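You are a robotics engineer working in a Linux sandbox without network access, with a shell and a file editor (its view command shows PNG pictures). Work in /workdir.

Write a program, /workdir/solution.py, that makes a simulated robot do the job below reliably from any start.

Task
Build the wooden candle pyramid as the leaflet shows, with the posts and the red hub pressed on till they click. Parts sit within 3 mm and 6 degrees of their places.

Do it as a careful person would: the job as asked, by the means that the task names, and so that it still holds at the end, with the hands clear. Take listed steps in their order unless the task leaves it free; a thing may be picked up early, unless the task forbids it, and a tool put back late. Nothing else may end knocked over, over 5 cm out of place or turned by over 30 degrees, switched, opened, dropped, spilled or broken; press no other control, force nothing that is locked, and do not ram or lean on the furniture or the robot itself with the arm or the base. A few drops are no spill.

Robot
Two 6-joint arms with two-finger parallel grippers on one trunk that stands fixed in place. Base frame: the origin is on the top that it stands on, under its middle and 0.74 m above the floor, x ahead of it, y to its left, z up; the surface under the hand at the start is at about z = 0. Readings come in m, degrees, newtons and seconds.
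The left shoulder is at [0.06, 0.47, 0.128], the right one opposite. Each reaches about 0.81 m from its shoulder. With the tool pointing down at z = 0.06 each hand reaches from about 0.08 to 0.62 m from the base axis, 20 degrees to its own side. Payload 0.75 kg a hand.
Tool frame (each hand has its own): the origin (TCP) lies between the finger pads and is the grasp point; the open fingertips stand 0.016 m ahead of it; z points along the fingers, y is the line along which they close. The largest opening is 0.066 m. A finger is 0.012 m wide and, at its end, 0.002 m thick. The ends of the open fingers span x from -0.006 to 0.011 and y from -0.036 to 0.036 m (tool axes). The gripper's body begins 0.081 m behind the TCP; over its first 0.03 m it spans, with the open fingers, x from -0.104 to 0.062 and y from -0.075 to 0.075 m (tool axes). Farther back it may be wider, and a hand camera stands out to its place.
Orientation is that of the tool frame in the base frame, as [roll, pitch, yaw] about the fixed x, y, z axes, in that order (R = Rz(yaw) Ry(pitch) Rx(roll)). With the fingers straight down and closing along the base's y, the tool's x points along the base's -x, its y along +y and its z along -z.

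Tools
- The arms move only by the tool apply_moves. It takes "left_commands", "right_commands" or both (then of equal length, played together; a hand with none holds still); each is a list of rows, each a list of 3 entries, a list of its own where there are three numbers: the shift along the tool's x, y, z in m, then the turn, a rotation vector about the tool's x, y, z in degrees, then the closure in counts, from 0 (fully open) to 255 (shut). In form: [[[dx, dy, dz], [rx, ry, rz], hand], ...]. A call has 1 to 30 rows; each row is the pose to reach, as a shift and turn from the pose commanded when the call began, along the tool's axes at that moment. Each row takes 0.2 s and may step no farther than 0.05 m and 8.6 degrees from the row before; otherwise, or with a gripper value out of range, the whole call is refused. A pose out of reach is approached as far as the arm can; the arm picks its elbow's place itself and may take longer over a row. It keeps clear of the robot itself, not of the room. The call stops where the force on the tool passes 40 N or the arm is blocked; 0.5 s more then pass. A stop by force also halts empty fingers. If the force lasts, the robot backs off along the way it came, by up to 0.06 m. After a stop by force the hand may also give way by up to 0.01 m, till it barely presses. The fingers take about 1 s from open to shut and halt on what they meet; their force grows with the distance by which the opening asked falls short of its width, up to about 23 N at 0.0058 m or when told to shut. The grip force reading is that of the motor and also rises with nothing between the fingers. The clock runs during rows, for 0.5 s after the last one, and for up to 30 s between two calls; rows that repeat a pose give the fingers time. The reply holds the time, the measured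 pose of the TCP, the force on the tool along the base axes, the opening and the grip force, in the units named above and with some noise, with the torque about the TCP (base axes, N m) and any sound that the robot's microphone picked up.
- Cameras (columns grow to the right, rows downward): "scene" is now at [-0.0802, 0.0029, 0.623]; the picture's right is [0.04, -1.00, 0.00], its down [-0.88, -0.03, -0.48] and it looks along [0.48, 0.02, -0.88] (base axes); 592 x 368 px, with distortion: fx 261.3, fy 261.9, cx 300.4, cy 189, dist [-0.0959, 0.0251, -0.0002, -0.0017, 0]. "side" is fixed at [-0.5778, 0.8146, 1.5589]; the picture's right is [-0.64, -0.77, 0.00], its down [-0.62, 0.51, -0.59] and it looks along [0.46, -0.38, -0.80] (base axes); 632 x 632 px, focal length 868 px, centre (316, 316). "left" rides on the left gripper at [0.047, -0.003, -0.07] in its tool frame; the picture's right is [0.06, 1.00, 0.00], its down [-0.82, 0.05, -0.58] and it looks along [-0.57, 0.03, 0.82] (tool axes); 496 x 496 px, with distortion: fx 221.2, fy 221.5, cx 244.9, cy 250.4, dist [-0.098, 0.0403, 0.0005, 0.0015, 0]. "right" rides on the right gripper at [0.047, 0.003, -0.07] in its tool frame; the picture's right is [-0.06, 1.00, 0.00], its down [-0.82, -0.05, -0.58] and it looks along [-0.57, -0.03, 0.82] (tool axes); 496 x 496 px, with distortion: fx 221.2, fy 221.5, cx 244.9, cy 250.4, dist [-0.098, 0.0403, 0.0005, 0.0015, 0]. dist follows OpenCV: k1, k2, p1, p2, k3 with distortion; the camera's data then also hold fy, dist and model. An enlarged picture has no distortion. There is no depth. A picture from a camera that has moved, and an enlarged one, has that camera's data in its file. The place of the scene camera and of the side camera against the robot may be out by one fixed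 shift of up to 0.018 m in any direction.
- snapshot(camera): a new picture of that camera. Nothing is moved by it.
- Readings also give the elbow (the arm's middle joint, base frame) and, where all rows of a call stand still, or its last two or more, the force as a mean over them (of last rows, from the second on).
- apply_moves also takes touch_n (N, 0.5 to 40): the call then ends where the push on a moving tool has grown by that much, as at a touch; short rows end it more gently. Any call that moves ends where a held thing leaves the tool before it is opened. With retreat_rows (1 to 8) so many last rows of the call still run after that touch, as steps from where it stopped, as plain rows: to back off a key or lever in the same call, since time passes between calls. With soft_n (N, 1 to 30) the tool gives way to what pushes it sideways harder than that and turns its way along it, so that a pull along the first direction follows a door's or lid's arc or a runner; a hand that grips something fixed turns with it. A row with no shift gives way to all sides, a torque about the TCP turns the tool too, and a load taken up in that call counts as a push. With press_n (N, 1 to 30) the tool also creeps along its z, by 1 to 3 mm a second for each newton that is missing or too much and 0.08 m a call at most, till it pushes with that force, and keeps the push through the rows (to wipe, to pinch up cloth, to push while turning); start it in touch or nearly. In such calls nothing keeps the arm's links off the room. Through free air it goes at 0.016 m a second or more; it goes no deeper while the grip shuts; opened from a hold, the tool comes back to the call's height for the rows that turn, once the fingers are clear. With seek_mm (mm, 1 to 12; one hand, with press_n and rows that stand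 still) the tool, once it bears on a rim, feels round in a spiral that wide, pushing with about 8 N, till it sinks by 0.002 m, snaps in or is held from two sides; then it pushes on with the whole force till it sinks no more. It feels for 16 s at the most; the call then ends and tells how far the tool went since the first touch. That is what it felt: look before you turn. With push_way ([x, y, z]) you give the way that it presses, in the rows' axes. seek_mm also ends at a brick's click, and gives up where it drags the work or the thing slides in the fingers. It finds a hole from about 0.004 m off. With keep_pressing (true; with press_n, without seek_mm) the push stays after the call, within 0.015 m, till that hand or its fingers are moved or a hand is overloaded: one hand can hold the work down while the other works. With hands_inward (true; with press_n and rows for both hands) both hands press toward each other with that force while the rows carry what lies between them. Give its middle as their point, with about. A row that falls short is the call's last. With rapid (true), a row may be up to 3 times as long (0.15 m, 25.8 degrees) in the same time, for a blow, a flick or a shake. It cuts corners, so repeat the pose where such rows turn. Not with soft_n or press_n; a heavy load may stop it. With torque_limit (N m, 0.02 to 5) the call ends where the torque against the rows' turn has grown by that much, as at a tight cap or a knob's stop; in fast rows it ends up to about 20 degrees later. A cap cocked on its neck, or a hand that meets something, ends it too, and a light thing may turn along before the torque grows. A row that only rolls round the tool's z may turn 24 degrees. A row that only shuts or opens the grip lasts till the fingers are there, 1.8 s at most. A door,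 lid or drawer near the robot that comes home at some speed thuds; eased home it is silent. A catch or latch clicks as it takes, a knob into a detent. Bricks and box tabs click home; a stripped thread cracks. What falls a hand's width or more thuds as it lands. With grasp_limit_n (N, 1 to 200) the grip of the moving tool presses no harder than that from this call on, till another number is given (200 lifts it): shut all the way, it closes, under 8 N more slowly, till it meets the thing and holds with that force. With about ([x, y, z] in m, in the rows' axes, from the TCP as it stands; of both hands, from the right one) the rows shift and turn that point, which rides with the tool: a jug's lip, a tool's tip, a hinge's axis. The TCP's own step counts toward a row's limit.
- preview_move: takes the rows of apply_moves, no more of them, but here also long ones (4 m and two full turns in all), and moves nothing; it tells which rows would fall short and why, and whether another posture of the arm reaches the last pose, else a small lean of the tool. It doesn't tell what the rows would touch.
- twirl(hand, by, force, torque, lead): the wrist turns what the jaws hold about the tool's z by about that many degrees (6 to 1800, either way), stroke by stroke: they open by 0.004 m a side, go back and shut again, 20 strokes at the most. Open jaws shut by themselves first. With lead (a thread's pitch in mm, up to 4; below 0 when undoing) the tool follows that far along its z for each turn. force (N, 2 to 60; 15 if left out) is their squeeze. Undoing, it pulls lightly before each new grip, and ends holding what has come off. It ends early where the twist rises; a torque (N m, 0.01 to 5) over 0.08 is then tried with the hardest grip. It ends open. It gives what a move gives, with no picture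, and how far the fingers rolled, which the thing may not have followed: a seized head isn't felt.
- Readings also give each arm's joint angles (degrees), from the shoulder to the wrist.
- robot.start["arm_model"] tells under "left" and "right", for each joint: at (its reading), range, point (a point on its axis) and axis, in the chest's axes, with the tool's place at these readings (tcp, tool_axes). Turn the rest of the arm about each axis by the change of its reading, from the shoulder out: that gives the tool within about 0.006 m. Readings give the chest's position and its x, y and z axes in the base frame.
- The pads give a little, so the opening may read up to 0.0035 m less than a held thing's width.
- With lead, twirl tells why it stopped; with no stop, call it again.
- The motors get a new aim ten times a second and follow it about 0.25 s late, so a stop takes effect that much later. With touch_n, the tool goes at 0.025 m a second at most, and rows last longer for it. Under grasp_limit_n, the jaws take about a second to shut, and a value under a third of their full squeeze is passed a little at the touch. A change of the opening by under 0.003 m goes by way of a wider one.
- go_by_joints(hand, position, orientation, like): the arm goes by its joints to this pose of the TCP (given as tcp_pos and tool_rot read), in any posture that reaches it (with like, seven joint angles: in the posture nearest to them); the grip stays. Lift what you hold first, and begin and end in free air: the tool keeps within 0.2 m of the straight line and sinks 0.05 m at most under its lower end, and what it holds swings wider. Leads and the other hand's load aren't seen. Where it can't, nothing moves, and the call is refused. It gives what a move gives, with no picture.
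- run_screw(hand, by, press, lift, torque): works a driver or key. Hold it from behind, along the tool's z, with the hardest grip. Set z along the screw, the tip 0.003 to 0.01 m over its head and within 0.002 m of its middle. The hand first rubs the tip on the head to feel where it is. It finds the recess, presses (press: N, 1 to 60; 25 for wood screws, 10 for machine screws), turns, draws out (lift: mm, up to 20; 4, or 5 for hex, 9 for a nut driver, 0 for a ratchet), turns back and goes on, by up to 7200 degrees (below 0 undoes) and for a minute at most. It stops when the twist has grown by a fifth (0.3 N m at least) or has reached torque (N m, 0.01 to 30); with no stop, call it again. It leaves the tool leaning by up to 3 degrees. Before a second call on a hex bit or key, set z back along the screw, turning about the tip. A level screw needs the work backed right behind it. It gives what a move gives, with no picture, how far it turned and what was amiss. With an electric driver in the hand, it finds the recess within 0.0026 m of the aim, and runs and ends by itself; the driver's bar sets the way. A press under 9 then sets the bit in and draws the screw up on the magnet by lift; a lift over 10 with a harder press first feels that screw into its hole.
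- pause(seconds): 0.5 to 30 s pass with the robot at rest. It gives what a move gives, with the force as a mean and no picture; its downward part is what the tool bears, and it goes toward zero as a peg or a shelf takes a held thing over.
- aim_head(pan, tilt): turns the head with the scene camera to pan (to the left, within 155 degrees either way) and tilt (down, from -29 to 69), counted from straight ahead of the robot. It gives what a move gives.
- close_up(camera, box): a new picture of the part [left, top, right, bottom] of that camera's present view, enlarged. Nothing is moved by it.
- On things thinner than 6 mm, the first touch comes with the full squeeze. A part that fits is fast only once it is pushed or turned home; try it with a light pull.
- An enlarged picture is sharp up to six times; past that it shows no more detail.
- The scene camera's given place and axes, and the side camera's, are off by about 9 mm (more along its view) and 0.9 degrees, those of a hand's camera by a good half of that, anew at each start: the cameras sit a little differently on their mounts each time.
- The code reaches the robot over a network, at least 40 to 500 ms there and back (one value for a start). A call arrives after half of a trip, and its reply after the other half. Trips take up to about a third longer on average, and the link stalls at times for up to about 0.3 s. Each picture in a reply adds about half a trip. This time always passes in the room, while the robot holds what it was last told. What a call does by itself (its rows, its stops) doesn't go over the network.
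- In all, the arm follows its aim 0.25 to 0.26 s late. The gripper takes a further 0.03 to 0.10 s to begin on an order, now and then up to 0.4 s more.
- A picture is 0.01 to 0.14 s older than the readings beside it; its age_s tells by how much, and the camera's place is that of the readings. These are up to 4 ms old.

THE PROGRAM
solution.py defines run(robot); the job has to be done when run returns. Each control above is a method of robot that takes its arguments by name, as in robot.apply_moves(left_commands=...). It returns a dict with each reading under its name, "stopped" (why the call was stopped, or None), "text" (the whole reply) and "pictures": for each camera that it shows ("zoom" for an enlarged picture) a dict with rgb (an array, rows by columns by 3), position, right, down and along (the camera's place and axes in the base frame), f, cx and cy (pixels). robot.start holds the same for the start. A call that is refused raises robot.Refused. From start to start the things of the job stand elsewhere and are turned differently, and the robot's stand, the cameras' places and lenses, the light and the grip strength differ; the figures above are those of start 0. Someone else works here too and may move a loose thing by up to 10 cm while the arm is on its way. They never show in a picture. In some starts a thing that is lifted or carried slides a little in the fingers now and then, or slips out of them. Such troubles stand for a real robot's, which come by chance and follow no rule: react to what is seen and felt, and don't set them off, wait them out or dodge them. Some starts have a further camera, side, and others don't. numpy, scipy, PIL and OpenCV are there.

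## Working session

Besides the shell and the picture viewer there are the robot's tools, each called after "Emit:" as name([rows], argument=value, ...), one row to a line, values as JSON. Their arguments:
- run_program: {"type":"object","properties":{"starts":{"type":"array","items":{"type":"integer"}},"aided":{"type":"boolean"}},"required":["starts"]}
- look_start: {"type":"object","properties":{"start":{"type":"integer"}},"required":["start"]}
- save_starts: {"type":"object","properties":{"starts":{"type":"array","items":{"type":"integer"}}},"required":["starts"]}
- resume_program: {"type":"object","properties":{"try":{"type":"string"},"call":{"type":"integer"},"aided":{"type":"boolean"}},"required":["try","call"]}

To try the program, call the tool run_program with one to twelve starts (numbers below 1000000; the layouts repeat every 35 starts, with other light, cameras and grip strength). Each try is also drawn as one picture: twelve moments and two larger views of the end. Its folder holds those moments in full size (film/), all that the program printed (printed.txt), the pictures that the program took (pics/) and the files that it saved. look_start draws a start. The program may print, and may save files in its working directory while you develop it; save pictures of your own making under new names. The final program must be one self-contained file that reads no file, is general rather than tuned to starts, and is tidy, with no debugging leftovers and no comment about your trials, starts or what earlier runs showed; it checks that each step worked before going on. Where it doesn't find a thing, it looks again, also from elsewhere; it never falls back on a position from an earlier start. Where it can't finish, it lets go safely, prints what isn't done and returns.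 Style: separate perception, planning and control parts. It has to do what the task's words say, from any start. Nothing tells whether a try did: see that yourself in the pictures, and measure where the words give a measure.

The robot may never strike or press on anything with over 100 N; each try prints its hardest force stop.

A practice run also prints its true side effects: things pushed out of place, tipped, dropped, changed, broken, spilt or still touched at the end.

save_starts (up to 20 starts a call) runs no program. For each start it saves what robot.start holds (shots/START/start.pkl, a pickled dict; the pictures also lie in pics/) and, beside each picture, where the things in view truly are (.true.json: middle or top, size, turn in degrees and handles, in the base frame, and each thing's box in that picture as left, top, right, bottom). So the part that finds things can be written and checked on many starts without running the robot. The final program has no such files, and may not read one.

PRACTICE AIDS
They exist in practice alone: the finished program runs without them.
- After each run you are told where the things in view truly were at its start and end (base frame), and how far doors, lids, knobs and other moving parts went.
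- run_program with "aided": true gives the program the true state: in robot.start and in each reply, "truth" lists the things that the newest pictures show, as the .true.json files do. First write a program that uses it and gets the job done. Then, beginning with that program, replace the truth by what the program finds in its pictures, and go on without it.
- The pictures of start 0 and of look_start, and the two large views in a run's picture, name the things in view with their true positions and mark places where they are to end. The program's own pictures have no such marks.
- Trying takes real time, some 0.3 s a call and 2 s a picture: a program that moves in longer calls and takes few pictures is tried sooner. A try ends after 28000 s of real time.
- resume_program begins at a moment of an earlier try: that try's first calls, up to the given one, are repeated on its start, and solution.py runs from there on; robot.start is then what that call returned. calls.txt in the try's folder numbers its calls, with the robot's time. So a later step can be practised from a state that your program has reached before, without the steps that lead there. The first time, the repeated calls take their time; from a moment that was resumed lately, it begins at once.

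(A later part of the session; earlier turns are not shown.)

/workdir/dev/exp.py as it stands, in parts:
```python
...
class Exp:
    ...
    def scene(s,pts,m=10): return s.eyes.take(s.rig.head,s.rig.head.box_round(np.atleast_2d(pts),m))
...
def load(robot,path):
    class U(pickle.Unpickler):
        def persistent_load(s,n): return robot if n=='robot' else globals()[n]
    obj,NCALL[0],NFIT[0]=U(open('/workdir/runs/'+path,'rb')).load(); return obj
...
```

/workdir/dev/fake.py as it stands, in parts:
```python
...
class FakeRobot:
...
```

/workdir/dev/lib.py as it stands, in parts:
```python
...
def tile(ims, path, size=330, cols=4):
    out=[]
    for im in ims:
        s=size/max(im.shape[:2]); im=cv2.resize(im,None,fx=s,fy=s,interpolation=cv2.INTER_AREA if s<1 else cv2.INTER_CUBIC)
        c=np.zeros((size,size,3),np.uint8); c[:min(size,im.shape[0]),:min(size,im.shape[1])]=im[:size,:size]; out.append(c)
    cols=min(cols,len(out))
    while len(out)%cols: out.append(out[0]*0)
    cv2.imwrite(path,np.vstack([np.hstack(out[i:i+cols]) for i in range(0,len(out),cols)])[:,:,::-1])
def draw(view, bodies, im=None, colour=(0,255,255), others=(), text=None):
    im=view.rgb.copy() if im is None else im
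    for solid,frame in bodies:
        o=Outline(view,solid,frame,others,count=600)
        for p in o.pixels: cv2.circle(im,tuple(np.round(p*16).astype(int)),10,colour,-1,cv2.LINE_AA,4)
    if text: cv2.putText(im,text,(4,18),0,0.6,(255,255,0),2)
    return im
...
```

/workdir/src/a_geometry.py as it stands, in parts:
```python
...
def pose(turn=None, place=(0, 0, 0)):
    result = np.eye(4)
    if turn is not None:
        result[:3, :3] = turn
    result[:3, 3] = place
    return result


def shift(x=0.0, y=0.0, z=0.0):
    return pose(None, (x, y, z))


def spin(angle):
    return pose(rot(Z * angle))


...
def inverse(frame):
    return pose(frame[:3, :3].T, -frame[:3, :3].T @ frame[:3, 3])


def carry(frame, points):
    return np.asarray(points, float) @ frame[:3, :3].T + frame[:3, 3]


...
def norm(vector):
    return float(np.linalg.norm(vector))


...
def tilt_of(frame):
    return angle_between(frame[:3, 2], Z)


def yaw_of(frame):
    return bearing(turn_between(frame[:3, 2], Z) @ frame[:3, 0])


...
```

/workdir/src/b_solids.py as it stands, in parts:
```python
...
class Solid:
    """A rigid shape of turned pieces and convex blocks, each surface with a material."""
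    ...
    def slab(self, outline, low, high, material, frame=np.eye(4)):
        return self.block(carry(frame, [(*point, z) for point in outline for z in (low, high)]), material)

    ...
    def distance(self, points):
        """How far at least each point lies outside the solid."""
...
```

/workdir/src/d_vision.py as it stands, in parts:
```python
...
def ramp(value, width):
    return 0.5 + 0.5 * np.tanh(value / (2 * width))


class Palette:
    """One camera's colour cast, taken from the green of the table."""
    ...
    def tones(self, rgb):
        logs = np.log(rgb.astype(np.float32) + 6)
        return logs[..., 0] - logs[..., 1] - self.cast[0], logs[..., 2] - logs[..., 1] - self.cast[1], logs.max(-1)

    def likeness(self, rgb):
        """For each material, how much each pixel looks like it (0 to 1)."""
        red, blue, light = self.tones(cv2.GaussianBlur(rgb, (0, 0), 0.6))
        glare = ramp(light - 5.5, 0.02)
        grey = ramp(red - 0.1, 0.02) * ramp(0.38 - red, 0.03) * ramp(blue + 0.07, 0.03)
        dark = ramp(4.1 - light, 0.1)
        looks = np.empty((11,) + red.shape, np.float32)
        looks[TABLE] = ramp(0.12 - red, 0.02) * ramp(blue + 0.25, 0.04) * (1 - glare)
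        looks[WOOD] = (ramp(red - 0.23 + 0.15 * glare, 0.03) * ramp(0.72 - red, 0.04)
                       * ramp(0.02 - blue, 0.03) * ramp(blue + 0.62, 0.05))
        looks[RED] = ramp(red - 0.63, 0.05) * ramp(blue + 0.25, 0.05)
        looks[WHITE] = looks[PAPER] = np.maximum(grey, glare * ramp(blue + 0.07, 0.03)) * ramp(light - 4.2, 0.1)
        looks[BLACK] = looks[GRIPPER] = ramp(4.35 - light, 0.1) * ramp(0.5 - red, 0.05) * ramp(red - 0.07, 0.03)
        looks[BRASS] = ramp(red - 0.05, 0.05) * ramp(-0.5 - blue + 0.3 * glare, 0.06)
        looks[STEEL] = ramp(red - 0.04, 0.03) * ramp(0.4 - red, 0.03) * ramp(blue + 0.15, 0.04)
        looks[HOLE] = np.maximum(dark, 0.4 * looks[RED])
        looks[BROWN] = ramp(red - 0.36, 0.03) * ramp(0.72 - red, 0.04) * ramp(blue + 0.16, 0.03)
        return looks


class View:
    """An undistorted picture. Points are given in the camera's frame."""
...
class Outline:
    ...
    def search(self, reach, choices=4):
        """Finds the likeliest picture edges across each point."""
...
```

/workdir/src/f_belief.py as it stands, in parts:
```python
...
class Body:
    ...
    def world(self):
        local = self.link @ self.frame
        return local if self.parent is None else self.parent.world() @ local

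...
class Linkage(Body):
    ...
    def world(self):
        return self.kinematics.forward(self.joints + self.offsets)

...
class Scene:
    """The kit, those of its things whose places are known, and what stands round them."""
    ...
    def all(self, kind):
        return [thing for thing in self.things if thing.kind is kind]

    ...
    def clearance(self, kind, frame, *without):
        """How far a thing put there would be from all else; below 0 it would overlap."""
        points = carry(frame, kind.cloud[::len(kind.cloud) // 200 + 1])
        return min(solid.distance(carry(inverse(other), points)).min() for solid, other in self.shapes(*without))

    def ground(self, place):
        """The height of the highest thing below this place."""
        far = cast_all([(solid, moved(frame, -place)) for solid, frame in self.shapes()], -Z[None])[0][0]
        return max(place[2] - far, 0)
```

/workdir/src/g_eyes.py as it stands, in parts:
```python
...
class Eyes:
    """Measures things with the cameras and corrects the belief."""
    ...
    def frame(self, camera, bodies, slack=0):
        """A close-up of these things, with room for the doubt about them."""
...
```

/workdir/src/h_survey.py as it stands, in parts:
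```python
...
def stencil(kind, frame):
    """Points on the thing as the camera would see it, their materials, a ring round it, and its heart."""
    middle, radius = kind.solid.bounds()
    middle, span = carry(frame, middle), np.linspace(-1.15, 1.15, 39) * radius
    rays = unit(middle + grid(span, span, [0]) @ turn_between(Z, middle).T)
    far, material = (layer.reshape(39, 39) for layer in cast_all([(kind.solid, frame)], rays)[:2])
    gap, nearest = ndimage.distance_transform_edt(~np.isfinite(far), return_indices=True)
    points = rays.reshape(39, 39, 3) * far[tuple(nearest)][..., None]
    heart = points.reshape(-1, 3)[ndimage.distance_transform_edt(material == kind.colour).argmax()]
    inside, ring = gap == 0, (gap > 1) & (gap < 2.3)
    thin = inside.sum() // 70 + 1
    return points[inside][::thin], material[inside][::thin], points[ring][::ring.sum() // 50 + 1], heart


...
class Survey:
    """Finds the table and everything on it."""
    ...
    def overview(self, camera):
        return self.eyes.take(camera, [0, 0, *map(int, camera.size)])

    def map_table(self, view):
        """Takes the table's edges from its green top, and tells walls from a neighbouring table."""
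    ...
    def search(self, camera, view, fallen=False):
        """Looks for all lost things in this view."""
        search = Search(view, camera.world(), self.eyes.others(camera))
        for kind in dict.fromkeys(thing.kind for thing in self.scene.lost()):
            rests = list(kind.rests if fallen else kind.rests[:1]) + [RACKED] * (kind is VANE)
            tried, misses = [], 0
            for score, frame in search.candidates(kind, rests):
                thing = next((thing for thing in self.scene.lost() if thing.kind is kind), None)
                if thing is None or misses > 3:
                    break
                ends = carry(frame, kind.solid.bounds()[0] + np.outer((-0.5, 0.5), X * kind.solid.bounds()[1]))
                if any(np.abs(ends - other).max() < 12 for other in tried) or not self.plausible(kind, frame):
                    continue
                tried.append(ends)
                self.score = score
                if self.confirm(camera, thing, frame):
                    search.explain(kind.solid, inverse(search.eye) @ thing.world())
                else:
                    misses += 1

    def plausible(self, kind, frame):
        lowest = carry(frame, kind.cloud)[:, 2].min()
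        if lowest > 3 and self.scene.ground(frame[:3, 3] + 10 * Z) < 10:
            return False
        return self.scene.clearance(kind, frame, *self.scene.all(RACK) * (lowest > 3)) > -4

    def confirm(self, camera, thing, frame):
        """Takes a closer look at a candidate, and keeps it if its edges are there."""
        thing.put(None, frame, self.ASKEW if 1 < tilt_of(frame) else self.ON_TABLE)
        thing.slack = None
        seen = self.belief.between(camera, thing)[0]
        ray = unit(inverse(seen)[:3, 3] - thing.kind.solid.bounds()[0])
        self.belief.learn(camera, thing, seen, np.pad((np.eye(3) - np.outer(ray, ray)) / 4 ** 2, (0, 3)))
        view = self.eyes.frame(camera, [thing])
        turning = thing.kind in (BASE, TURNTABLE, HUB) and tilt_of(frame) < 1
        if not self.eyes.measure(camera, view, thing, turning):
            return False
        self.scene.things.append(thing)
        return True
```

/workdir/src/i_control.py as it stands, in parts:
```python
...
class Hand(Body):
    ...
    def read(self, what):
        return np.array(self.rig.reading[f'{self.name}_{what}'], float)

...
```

```bash
cd /workdir; export OMP_NUM_THREADS=1; rm -f .gitignore; mv src/h_space.py src/j_space.py; mv src/i_control.py src/m_control.py; mkdir -p bak
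sed -i 's/\*self.scene.all(RACK) \* (lowest > 3))/*self.scene.all(RACK) * int(lowest > 3))/' src/h_survey.py
rm -f pics/a.png; python3 dev/w5.py v 0
```

```text
  fit leaflet score 0.59 sup 0.32 n 158 sur 2.4 [515.17 202.51  -0.  ] [ 32.53  24.89 -31.76  -0.48   1.29   3.2 ] 0.2s
  fit leaflet score 0.58 sup 0.18 n 167 sur 2.5 [525.15 218.38   0.  ] [ 35.51  39.04 -35.83  -1.41   0.76   1.87] 0.2s
  fit leaflet score 0.58 sup 0.12 n 160 sur 0.2 [516.54  97.06  -0.  ] [-0.32  0.32  0.44 -0.02 -0.02  1.33] 0.2s
  fit leaflet score 0.58 sup 0.26 n 161 sur 0.6 [502.44 234.16  -0.  ] [-1.18 -1.66  0.26  0.45  0.31 -0.91] 0.2s
  fit base score 0.94 sup 0.88 n 219 sur 0.8 [389.49 -14.89  -0.  ] [  1.46  -3.89  -1.34  -0.48  -0.05 -67.57] 1.9s
  fit turntable score 0.92 sup 0.71 n 257 sur 0.8 [ 495.65 -284.34   -0.  ] [  1.47   1.23   1.3   -0.27   0.05 -57.48] 0.7s
  fit crossbar score 0.90 sup 0.97 n 205 sur 1.5 [247.08 399.32   0.  ] [ 6.3   4.86 -0.58 -0.04  0.01  1.66] 0.2s
  fit hub score 0.80 sup 0.89 n 234 sur 1.3 [ 371.59 -503.99   -0.  ] [ -5.24   5.56  -0.13  -0.    -0.02 -11.27] 0.5s
  fit vane score 0.91 sup 0.87 n 217 sur 2.3 [216.71 552.79  13.  ] [ 1.76 10.66  6.89 -1.15  1.05 -2.59] 0.5s
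  fit vane score 0.89 sup 0.80 n 208 sur 1.1 [521.91 337.8   13.  ] [-4.95  0.71 -0.69 -2.39 -3.49  2.18] 0.5s
  fit vane score 0.88 sup 0.87 n 217 sur 1.3 [184.32 237.1   13.  ] [-1.51 -4.11 -3.43 -1.7  -1.04 -0.51] 0.7s
  fit vane score 0.87 sup 0.77 n 228 sur 1.4 [277.   146.89  13.  ] [ 1.69 -5.49 -3.01 -0.46 -2.36  2.97] 0.5s
  fit vane score 0.72 sup 0.37 n 203 sur 0.5 [515.82 332.51  21.  ] [-0.32  1.52  0.08 -1.08  1.04  1.96] 0.7s
  fit vane score 0.65 sup 0.28 n 166 sur 2.0 [274.19 148.    21.  ] [-4.07 -6.93 -0.23  0.    1.47 -7.92] 0.6s
  fit vane score 0.64 sup 0.27 n 175 sur 0.7 [181.18 234.07  21.  ] [-1.04 -2.74 -0.26  0.04 -1.28 -2.58] 0.8s
  fit vane score 0.63 sup 0.14 n 158 sur 1.0 [297.07 467.28  13.  ] [ 3.09 -3.4  -1.41  1.92  0.88 -4.24] 0.4s
  fit post score 0.93 sup 0.82 n 224 sur 0.9 [ 232.12 -117.48   -0.  ] [-2.45  3.13  0.41 -0.05  0.06  0.01] 0.5s
  fit post score 0.91 sup 0.85 n 236 sur 1.9 [ 518.24 -390.95    0.  ] [-11.     5.47   0.13  -0.03  -0.     0.  ] 0.2s
  fit snowman score 0.76 sup 0.88 n 214 sur 0.8 [131.01  42.4    0.  ] [1.87 2.39 0.17 0.01 0.03 0.  ] 0.3s
  fit snowman score 0.73 sup 0.90 n 220 sur 0.8 [ 241.01 -263.15    0.  ] [-0.45  3.35  0.07  0.    0.01 -0.  ] 0.3s
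  fit snowman score 0.72 sup 0.89 n 210 sur 0.9 [ 284.02 -405.16    0.  ] [-2.32  3.93  0.   -0.   -0.   -0.  ] 0.2s
  fit candle score 0.76 sup 0.85 n 122 sur 0.8 [ 475.12 -183.98   -0.  ] [-3.67  1.13 -0.13 -0.01 -0.02 -1.41] 0.2s
  fit candle score 0.76 sup 0.87 n 134 sur 0.9 [177.    36.09   0.  ] [ 0.34  2.85 -0.18 -0.01 -0.02 -3.63] 0.2s
0 lost ['leaflet', 'rack', 'vane', 'vane'] 24 26s [ 0.95  0.51 -0.05  0.27 -0.47  0.62]
```

View /workdir/pics/a.png

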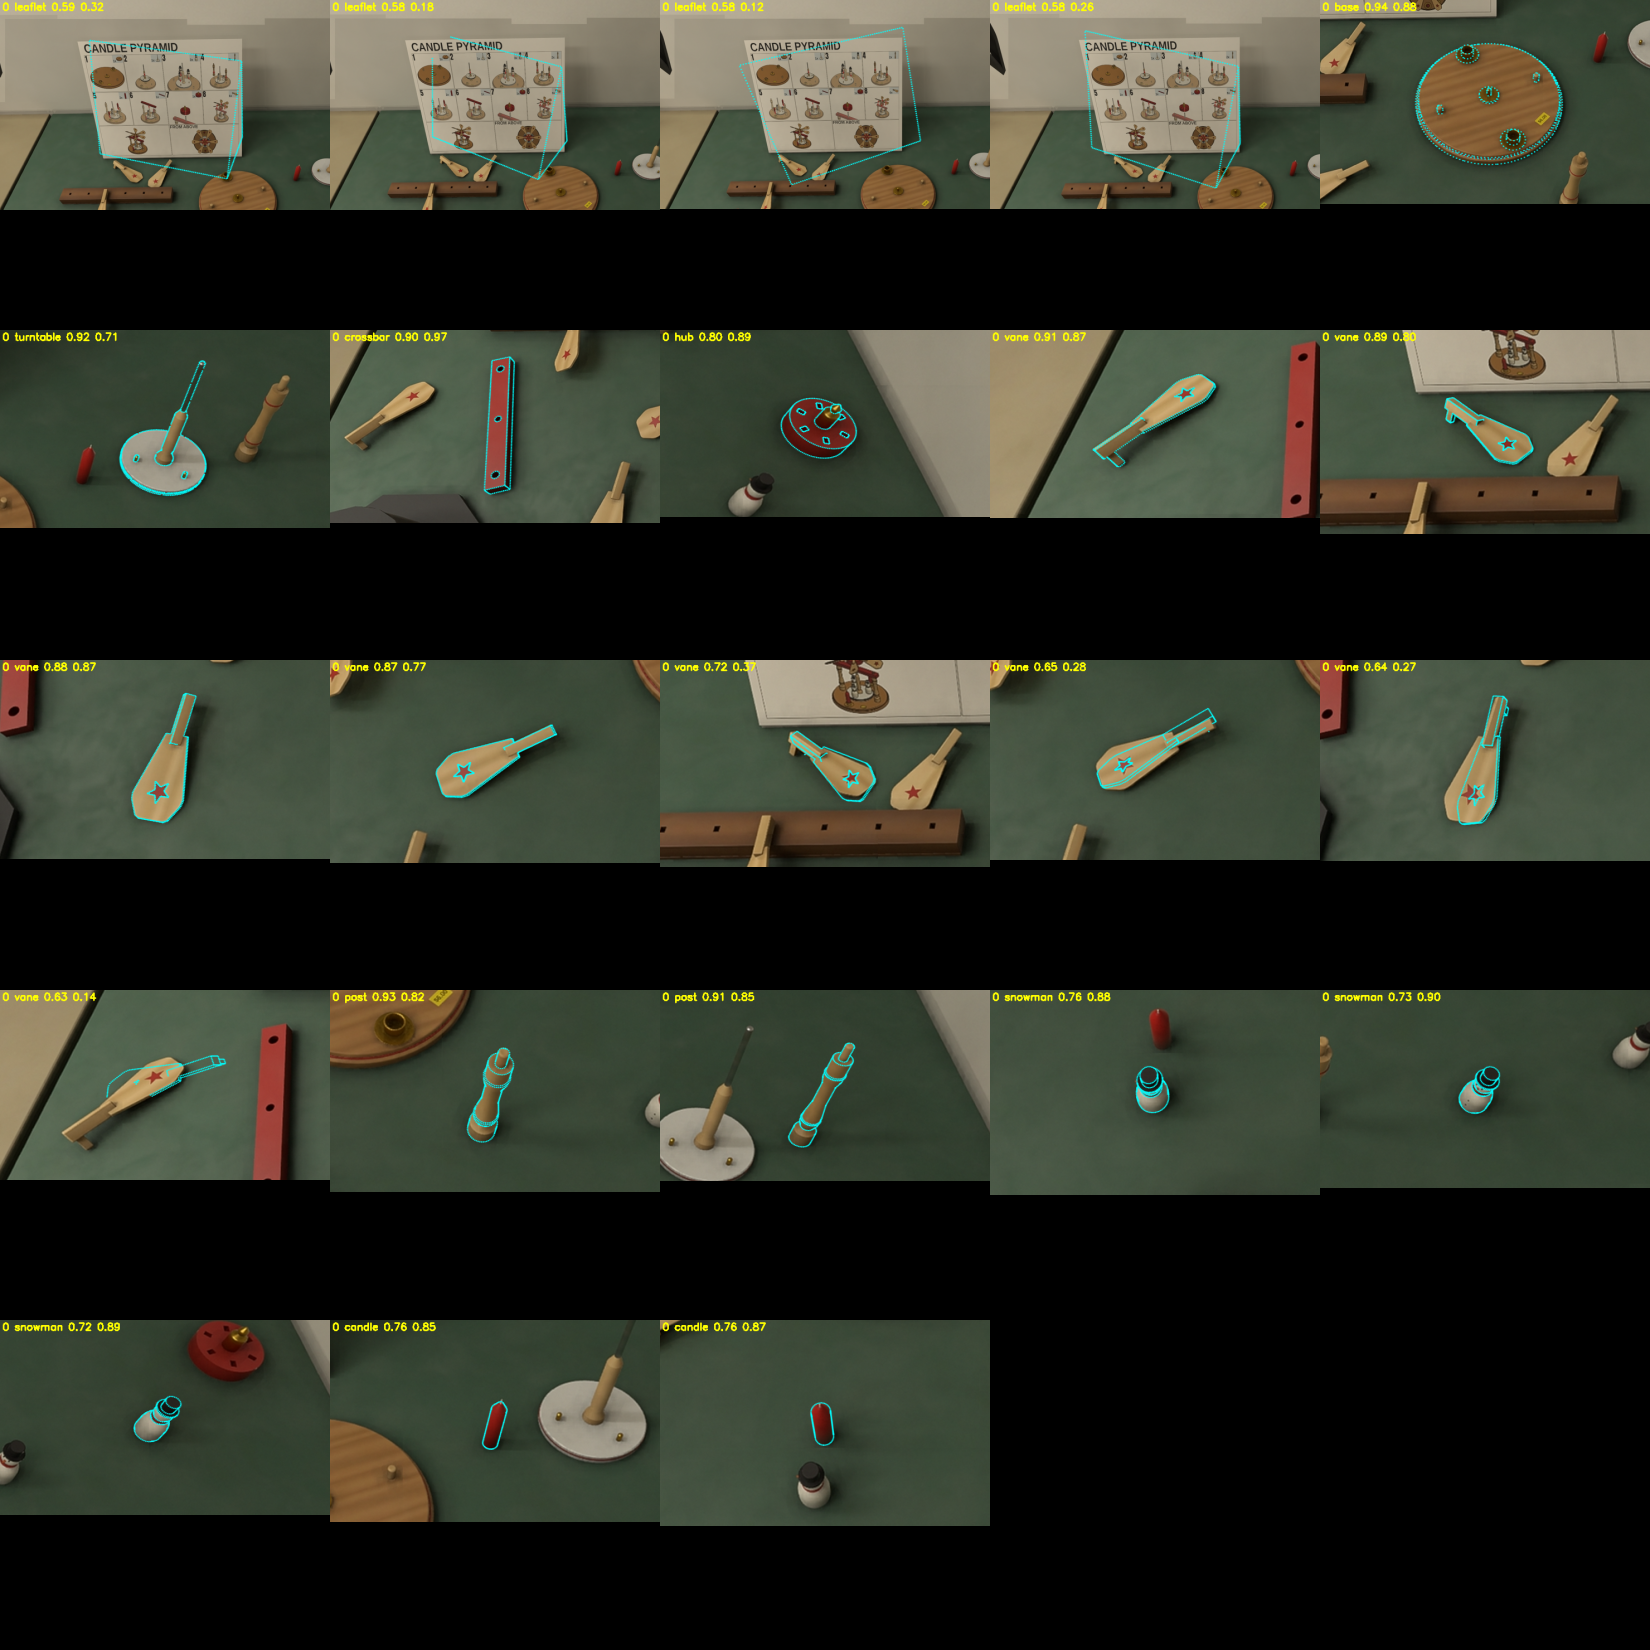

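```bash
cd /workdir; export OMP_NUM_THREADS=1
cat > dev/w6.py <<'E'
exec(open('/workdir/dev/lib.py').read()); exec(open('/workdir/dev/fake.py').read())
for i in range(20):
    r=FakeRobot(i); p=Palette(r.d['scene']['rgb']); v=View(r.d['full'],p)
    red,blue,light=p.tones(v.rgb); m=ndimage.binary_erosion((red>.25)&(red<.8),iterations=3); lab,n=ndimage.label(m); out=[]
    for k,s in enumerate(ndimage.find_objects(lab)):
        h,w=s[0].stop-s[0].start,s[1].stop-s[1].start
        if w>60 and 100<s[1].start<250 and 130<s[0].start<200 and h<50:
            q=lab==k+1; out.append((np.percentile(red[q],[10,50,90]),np.percentile(blue[q],[10,50,90]),np.median(light[q]).round(1),np.median(v.looks[BROWN][q]).round(2)))
    q=max((lab==k+1 for k in range(n) if 250<ndimage.find_objects(lab)[k][1].start<330),key=lambda q:q.sum())
    print(i,*(out[0] if out else ''),'| base',np.percentile(red[q],[10,50,90]),np.percentile(blue[q],[10,50,90]),np.median(light[q]).round(1))
E
python3 dev/w6.py
```

```text
0 [0.38 0.51 0.55] [-0.23 -0.14 -0.08] 4.9 0.58 | base [0.48 0.51 0.53] [-0.42 -0.3  -0.25] 5.0
1 | base [0.48 0.5  0.53] [-0.36 -0.29 -0.25] 5.1
2 [0.48 0.52 0.57] [-0.23 -0.14 -0.07] 4.9 0.63 | base [0.48 0.5  0.53] [-0.43 -0.29 -0.25] 5.1
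3 [0.41 0.52 0.61] [-0.3  -0.16 -0.09] 4.9 0.5 | base [0.48 0.5  0.53] [-0.38 -0.29 -0.25] 5.2
4 [0.38 0.52 0.55] [-0.24 -0.15 -0.08] 4.8 0.5 | base [0.47 0.5  0.53] [-0.41 -0.29 -0.25] 5.1
5 [0.47 0.51 0.55] [-0.24 -0.13 -0.05] 4.9 0.69 | base [0.47 0.5  0.52] [-0.41 -0.29 -0.24] 5.1
6 [0.37 0.52 0.59] [-0.29 -0.15 -0.08] 4.8 0.52 | base [0.48 0.5  0.53] [-0.41 -0.29 -0.25] 5.0
7 [0.41 0.52 0.55] [-0.22 -0.14 -0.09] 4.8 0.59 | base [0.38 0.45 0.5 ] [-0.28 -0.2  -0.09] 4.7
8 [0.46 0.51 0.53] [-0.17 -0.14 -0.07] 5.2 0.67 | base [0.47 0.49 0.52] [-0.36 -0.28 -0.24] 5.4
9 [0.44 0.52 0.59] [-0.36 -0.14 -0.07] 4.9 0.63 | base [0.38 0.48 0.54] [-0.44 -0.23 -0.1 ] 4.7
10 [0.37 0.51 0.54] [-0.23 -0.12 -0.06] 4.9 0.71 | base [0.38 0.48 0.54] [-0.46 -0.25 -0.12] 4.8
11 [0.41 0.53 0.57] [-0.25 -0.15 -0.09] 4.8 0.54 | base [0.28 0.34 0.47] [-0.04  0.03  0.09] 4.9
12 | base [0.47 0.5  0.53] [-0.35 -0.28 -0.23] 5.0
13 [0.35 0.51 0.56] [-0.3  -0.15 -0.09] 5.0 0.39 | base [0.48 0.5  0.52] [-0.4  -0.3  -0.26] 5.2
14 | base [0.47 0.49 0.52] [-0.41 -0.29 -0.25] 5.2
15 | base [0.47 0.5  0.53] [-0.35 -0.29 -0.24] 5.1
16 [0.41 0.53 0.57] [-0.27 -0.15 -0.08] 4.9 0.54 | base [0.47 0.5  0.53] [-0.43 -0.29 -0.25] 5.1
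17 [0.5  0.53 0.57] [-0.2  -0.15 -0.09] 4.8 0.58 | base [0.48 0.5  0.53] [-0.34 -0.28 -0.24] 5.1
18 [0.4  0.52 0.55] [-0.25 -0.14 -0.08] 4.9 0.62 | base [0.47 0.5  0.53] [-0.41 -0.29 -0.25] 5.2
19 [0.39 0.52 0.58] [-0.34 -0.15 -0.09] 4.9 0.54 | base [0.48 0.5  0.53] [-0.35 -0.29 -0.25] 5.1
```

```bash
cd /workdir; export OMP_NUM_THREADS=1
python3 - <<'E'
p='/workdir/src/d_vision.py'; s=open(p).read()
s=s.replace("ramp(red - 0.36, 0.03) * ramp(0.72 - red, 0.04) * ramp(blue + 0.16, 0.03)","ramp(red - 0.4, 0.03) * ramp(0.72 - red, 0.04) * ramp(blue + 0.24, 0.03)")
open(p,'w').write(s)
p='/workdir/src/h_survey.py'; s=open(p).read()
s=s.replace('''    heart = points.reshape(-1, 3)[ndimage.distance_transform_edt(material == kind.colour).argmax()]
    inside, ring = gap == 0, (gap > 1) & (gap < 2.3)
''','''    low = carry(inverse(frame), points)[..., 2] < 100
    heart = points.reshape(-1, 3)[ndimage.distance_transform_edt(low & (material == kind.colour)).argmax()]
    inside, ring = low & (gap == 0), low & (gap > 1) & (gap < 2.3)
''')
s=s.replace('''            tried, misses = [], 0
''','''            search.eye, tried, misses = camera.world(), [], 0
''')
open(p,'w').write(s)
E
rm -f pics/a.png; python3 dev/w5.py n 0 1 2 4 7 8
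```

```text
  fit vane score 0.75 sup 0.38 n 202 sur 0.5 [527.42 335.2   21.  ] [ 2.03 -0.42  0.17 -0.77  1.45  2.03] 0.5s
  fit vane score 0.72 sup 0.44 n 208 sur 1.0 [418.89 351.25  21.  ] [ 0.63  3.79 -0.03 -0.47 -1.46 -3.99] 0.8s
  fit vane score 0.72 sup 0.21 n 203 sur 0.6 [231.71 563.64  21.  ] [ 1.18 -2.62 -0.14  0.42 -0.85  1.38] 0.6s
  fit vane score 0.69 sup 0.25 n 177 sur 0.7 [192.26 239.65  21.  ] [ 1.81  2.24  0.1  -0.84  0.11 -2.31] 1.8s
0 lost ['vane'] 23 32s [ 1.   -1.43  1.91  0.4  -0.54  0.49]
  fit vane score 0.86 sup 0.39 n 214 sur 0.3 [193.82 383.33  21.  ] [ 0.82 -0.98 -0.12 -0.43  0.13  0.28] 0.8s
  fit vane score 0.85 sup 0.43 n 227 sur 2.0 [122.04 227.94  21.  ] [ 2.7  -2.83 -0.67 -1.5   7.88  4.94] 0.4s
  fit vane score 0.79 sup 0.32 n 217 sur 0.9 [346.09 271.66  21.  ] [ 1.   -2.11 -0.46  0.13  3.14  1.36] 0.4s
  fit vane score 0.78 sup 0.40 n 201 sur 1.7 [284.14 388.28  21.  ] [-2.   -0.72 -0.19 -0.82  8.01  3.17] 0.4s
1 lost ['vane', 'vane'] 22 25s [ 3.08 -0.13  4.19  0.31 -0.76  0.88]
  fit base score 0.90 sup 0.50 n 220 sur 2.1 [342.18   2.38  -0.  ] [ -6.6   -0.14   2.22   0.74   0.26 -90.19] 2.8s
  fit turntable score 0.96 sup 0.63 n 257 sur 1.2 [ 492.42 -292.69   -0.  ] [-3.08 -1.31  4.3  -0.4   0.14 29.51] 1.1s
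  fit crossbar score 0.51 sup 0.46 n 214 sur 0.7 [176.21 261.96   0.  ] [-0.46 -1.11  0.35  0.03 -0.01  4.47] 0.8s
2 lost ['crossbar'] 20 30s [2.69 1.7  8.24 0.87 0.12 0.65]
  fit vane score 0.87 sup 0.35 n 191 sur 0.8 [219.93 520.12  21.  ] [-0.82 -1.53  0.19 -2.56  2.38  1.96] 1.2s
  fit vane score 0.79 sup 0.39 n 174 sur 0.7 [305.42 206.44  21.  ] [ 0.21  2.29 -0.05  0.44  1.31 -2.34] 0.8s
  fit vane score 0.75 sup 0.30 n 192 sur 0.5 [488.94 159.57  21.  ] [-1.39  1.3  -0.11 -0.78 -0.91  1.76] 0.6s
  fit vane score 0.73 sup 0.15 n 206 sur 0.3 [511.05 154.04  13.  ] [-0.67 -0.48 -0.45 -0.45 -1.42  0.96] 0.7s
4 lost ['vane'] 23 30s [ 0.07  0.82  6.78 -0.94 -0.25  0.1 ]
  fit vane score 0.75 sup 0.57 n 189 sur 0.6 [150.74 215.37  21.  ] [ 1.63 -0.29 -0.05 -0.91  1.47  3.4 ] 1.6s
7 lost [] 20 27s [ 0.28 -0.99  0.8   0.11  0.33 -0.01]
  fit base score 0.87 sup 0.45 n 220 sur 1.0 [353.78  11.21   0.  ] [ -3.83   1.43   0.6    0.15   0.09 -85.89] 2.0s
  fit turntable score 0.85 sup 0.45 n 259 sur 1.1 [ 318.63 -517.3     0.  ] [-7.5   4.28  4.48 -0.21  0.34  7.98] 1.1s
  fit hub score 0.88 sup 0.58 n 234 sur 0.7 [ 107.82 -288.22   -0.  ] [-2.26  2.56  1.59 -0.1   0.06 -7.98] 0.8s
  fit vane score 0.74 sup 0.40 n 239 sur 1.5 [253.8  260.21  21.  ] [-4.5  -0.03 -0.53 -0.79  4.56  1.06] 0.8s
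  fit vane score 0.67 sup 0.39 n 177 sur 0.6 [445.18 275.18  21.  ] [ 0.74 -0.42  0.12 -2.96 -0.43 -0.62] 0.9s
  fit vane score 0.62 sup 0.07 n 185 sur 0.8 [296.27 148.49  13.  ] [ 2.38 -2.12 -0.83  1.69 -0.63  0.65] 0.7s
  fit vane score 0.61 sup 0.03 n 198 sur 0.6 [272.88 150.68  13.  ] [-2.18  0.03 -0.33 -0.52 -0.52  2.55] 0.7s
8 lost ['base', 'turntable', 'vane', 'vane', 'vane'] 21 32s [ 0.68  2.9   8.27  1.12 -0.12  0.01]
```

View /workdir/pics/a.png

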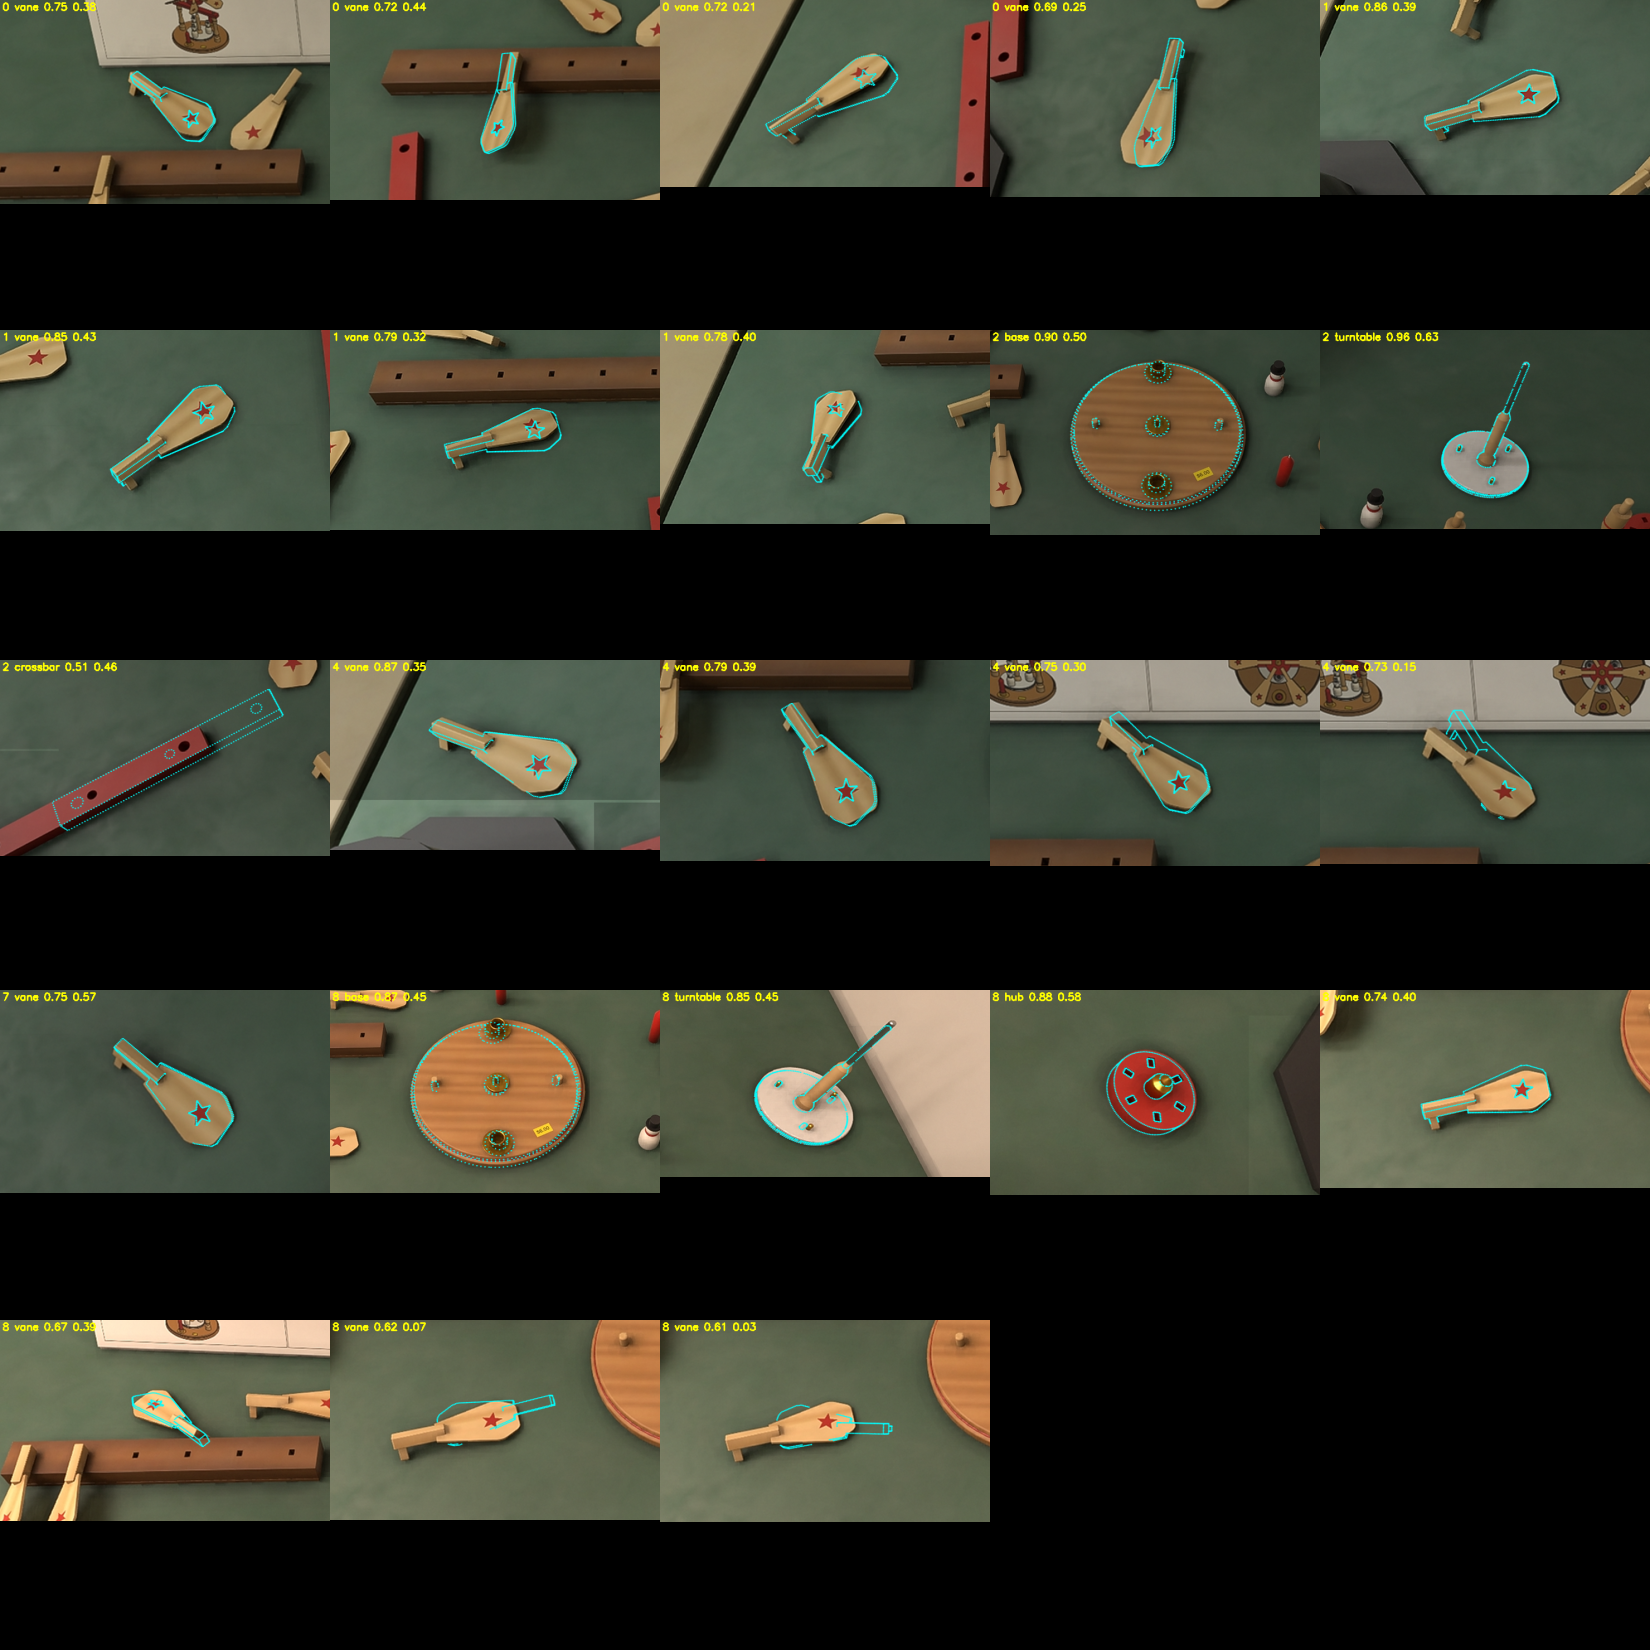

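```bash
cd /workdir; export OMP_NUM_THREADS=1
python3 - <<'E'
p='/workdir/src/f_belief.py'; s=open(p).read()
s=s[:s.index("\n    def ground(")]
open(p,'w').write(s)
p='/workdir/src/h_survey.py'; s=open(p).read()
s=s.replace('''    heart = points.reshape(-1, 3)[ndimage.distance_transform_edt(low & (material == kind.colour)).argmax()]
''','''    depth = ndimage.distance_transform_edt(low & (material == kind.colour))
    heart = points.reshape(-1, 3)[(depth - np.linalg.norm(points - middle, axis=2) / radius).argmax()]
''')
s=s.replace('''        lowest = carry(frame, kind.cloud)[:, 2].min()
        if lowest > 3 and self.scene.ground(frame[:3, 3] + 10 * Z) < 10:
            return False
        return self.scene.clearance(kind, frame, *self.scene.all(RACK) * int(lowest > 3)) > -4
''','''        """Whether a thing could be there: borne by something, and inside nothing."""
        if carry(frame, kind.cloud)[:, 2].min() < 3:
            return self.scene.clearance(kind, frame) > -4
        below = [thing for thing in self.scene.all(RACK) + self.scene.all(BASE)
                 if thing.kind.solid.distance(carry(inverse(thing.world()) @ frame, [0 * Z]))[0] < 14]
        return bool(below) and self.scene.clearance(kind, frame, *below) > -4
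''')
s=s.replace("self.ASKEW if 1 < tilt_of(frame) else","self.ASKEW if tilt_of(frame) > 1 or thing.kind is LEAFLET else")
open(p,'w').write(s)
E
cat > dev/w7.py <<'E'
exec(open('/workdir/dev/lib.py').read()); exec(open('/workdir/dev/fake.py').read())
obs=[]
for i in (0,1,2,4,7,10,15,17):
    r=FakeRobot(i); rig=Rig(r); scene=Scene(rig); eyes=Eyes(rig,scene); S=Survey(rig,scene,eyes)
    v=S.overview(rig.head); S.map_table(v); kit=scene.kit; L=kit[0]
    scene.kit=[k for k in kit if k.kind in (BASE,TURNTABLE,POST,HUB,CROSSBAR,RACK)]; S.search(rig.head,v)
    scene.kit=[L]; sp=rig.belief.spread.copy(); fr=[(b,b.frame) for b in rig.belief.bodies if b is not L]; S.search(rig.head,v)
    for b,f in fr: b.frame=f
    view=eyes.frame(rig.head,[L]); obs.append((view,rig.head.world(),shift(*L.world()[:2,3])@spin(yaw_of(L.world())),scene.room)); print(i,L in scene.things,L.world()[:3,3])
pickle.dump([(dict(rgb=v.rgb,f=v.focal,cx=v.centre[0],cy=v.centre[1]),e,f) for v,e,f,_ in obs],open('dev/leaf.pkl','wb'))
tile([draw(v,[(LEAFLET.solid,inverse(e)@f)]) for v,e,f,_ in obs[:4]],'pics/a.png',760,2)
E
rm -f pics/a.png; python3 dev/w7.py
```

```text
0 True [565.84 179.54  -0.22]
1 True [587.04 121.64  -0.32]
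2 True [567.91 193.49  -1.75]
4 True [514.86 142.47   0.29]
7 True [602.06 240.87  -0.88]
10 True [467.39 214.02  -0.02]
15 True [584.05 179.05   0.72]
17 True [513.44 142.09   0.65]
```

View /workdir/pics/a.png

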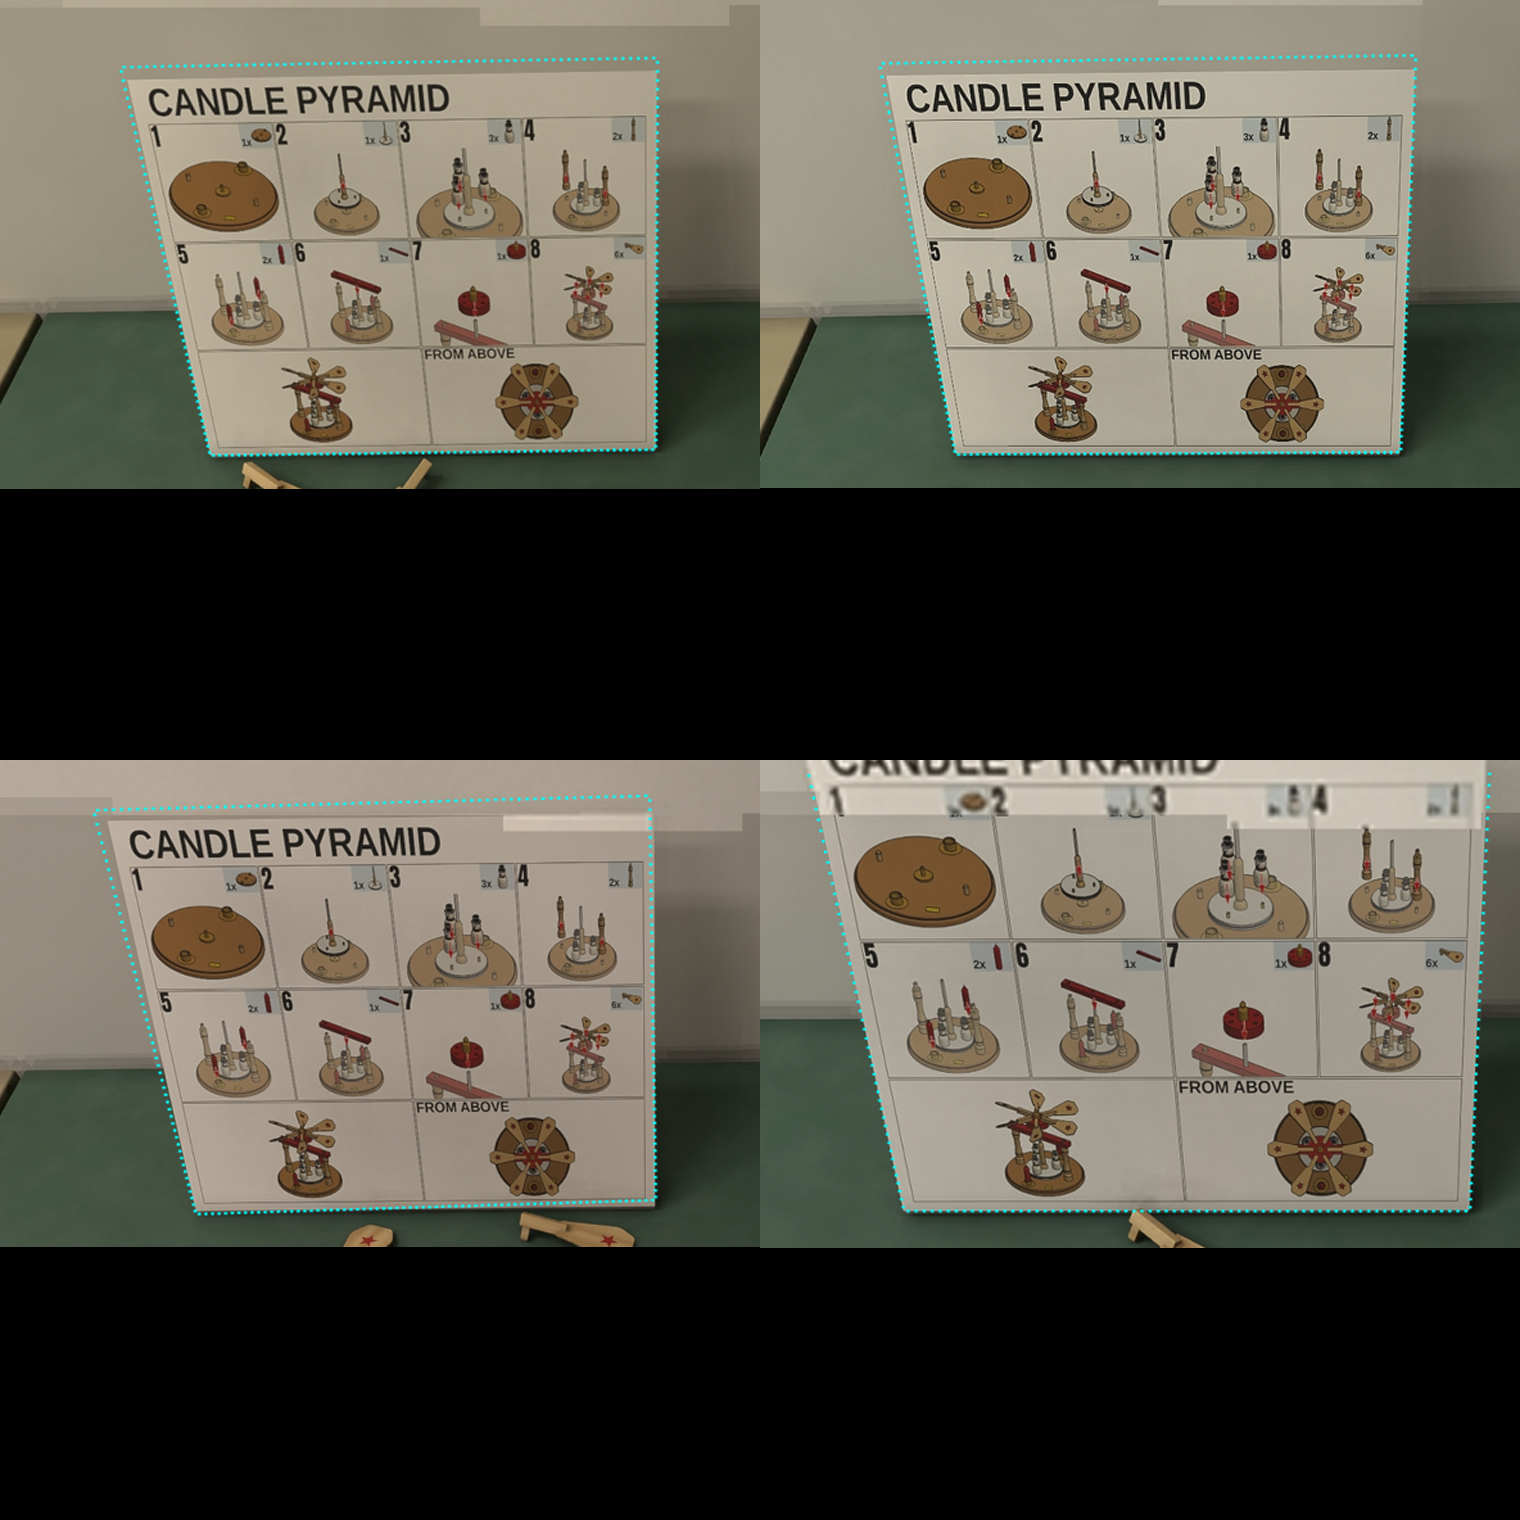

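```bash
cd /workdir; export OMP_NUM_THREADS=1
cat > dev/w8.py <<'E'
exec(open('/workdir/dev/lib.py').read())
obs=[(View(p,Palette(p['rgb'])),e,f) for p,e,f in pickle.load(open('dev/leaf.pkl','rb'))]
def ev(w,x,z):
    s=Solid().slab([(0,0),(195,0),(x,z)],-w/2,w/2,PAPER,pose(rot(X*90))); room=Solid().box((800,3000),(-3000,3000),(0,1500),PAPER)
    return np.mean([Fit([(v,s,[(room,inverse(e))])],inverse(e)@f,np.diag(np.square([8,8,3,.2,.2,2]))).support for v,e,f in obs])
R=sorted([(round(ev(w,x,z),3),w,x,z) for w in (420,424,428) for x in (145,152,159,166) for z in (259,263,267,271)])[::-1]; print(R[:8])
E
python3 dev/w8.py
```

```text
[(np.float64(0.959), 424, 152, 263), (np.float64(0.95), 420, 152, 259), (np.float64(0.926), 424, 159, 259), (np.float64(0.922), 420, 145, 263), (np.float64(0.915), 424, 145, 267), (np.float64(0.89), 424, 152, 259), (np.float64(0.889), 424, 145, 259), (np.float64(0.886), 428, 152, 267)]
```

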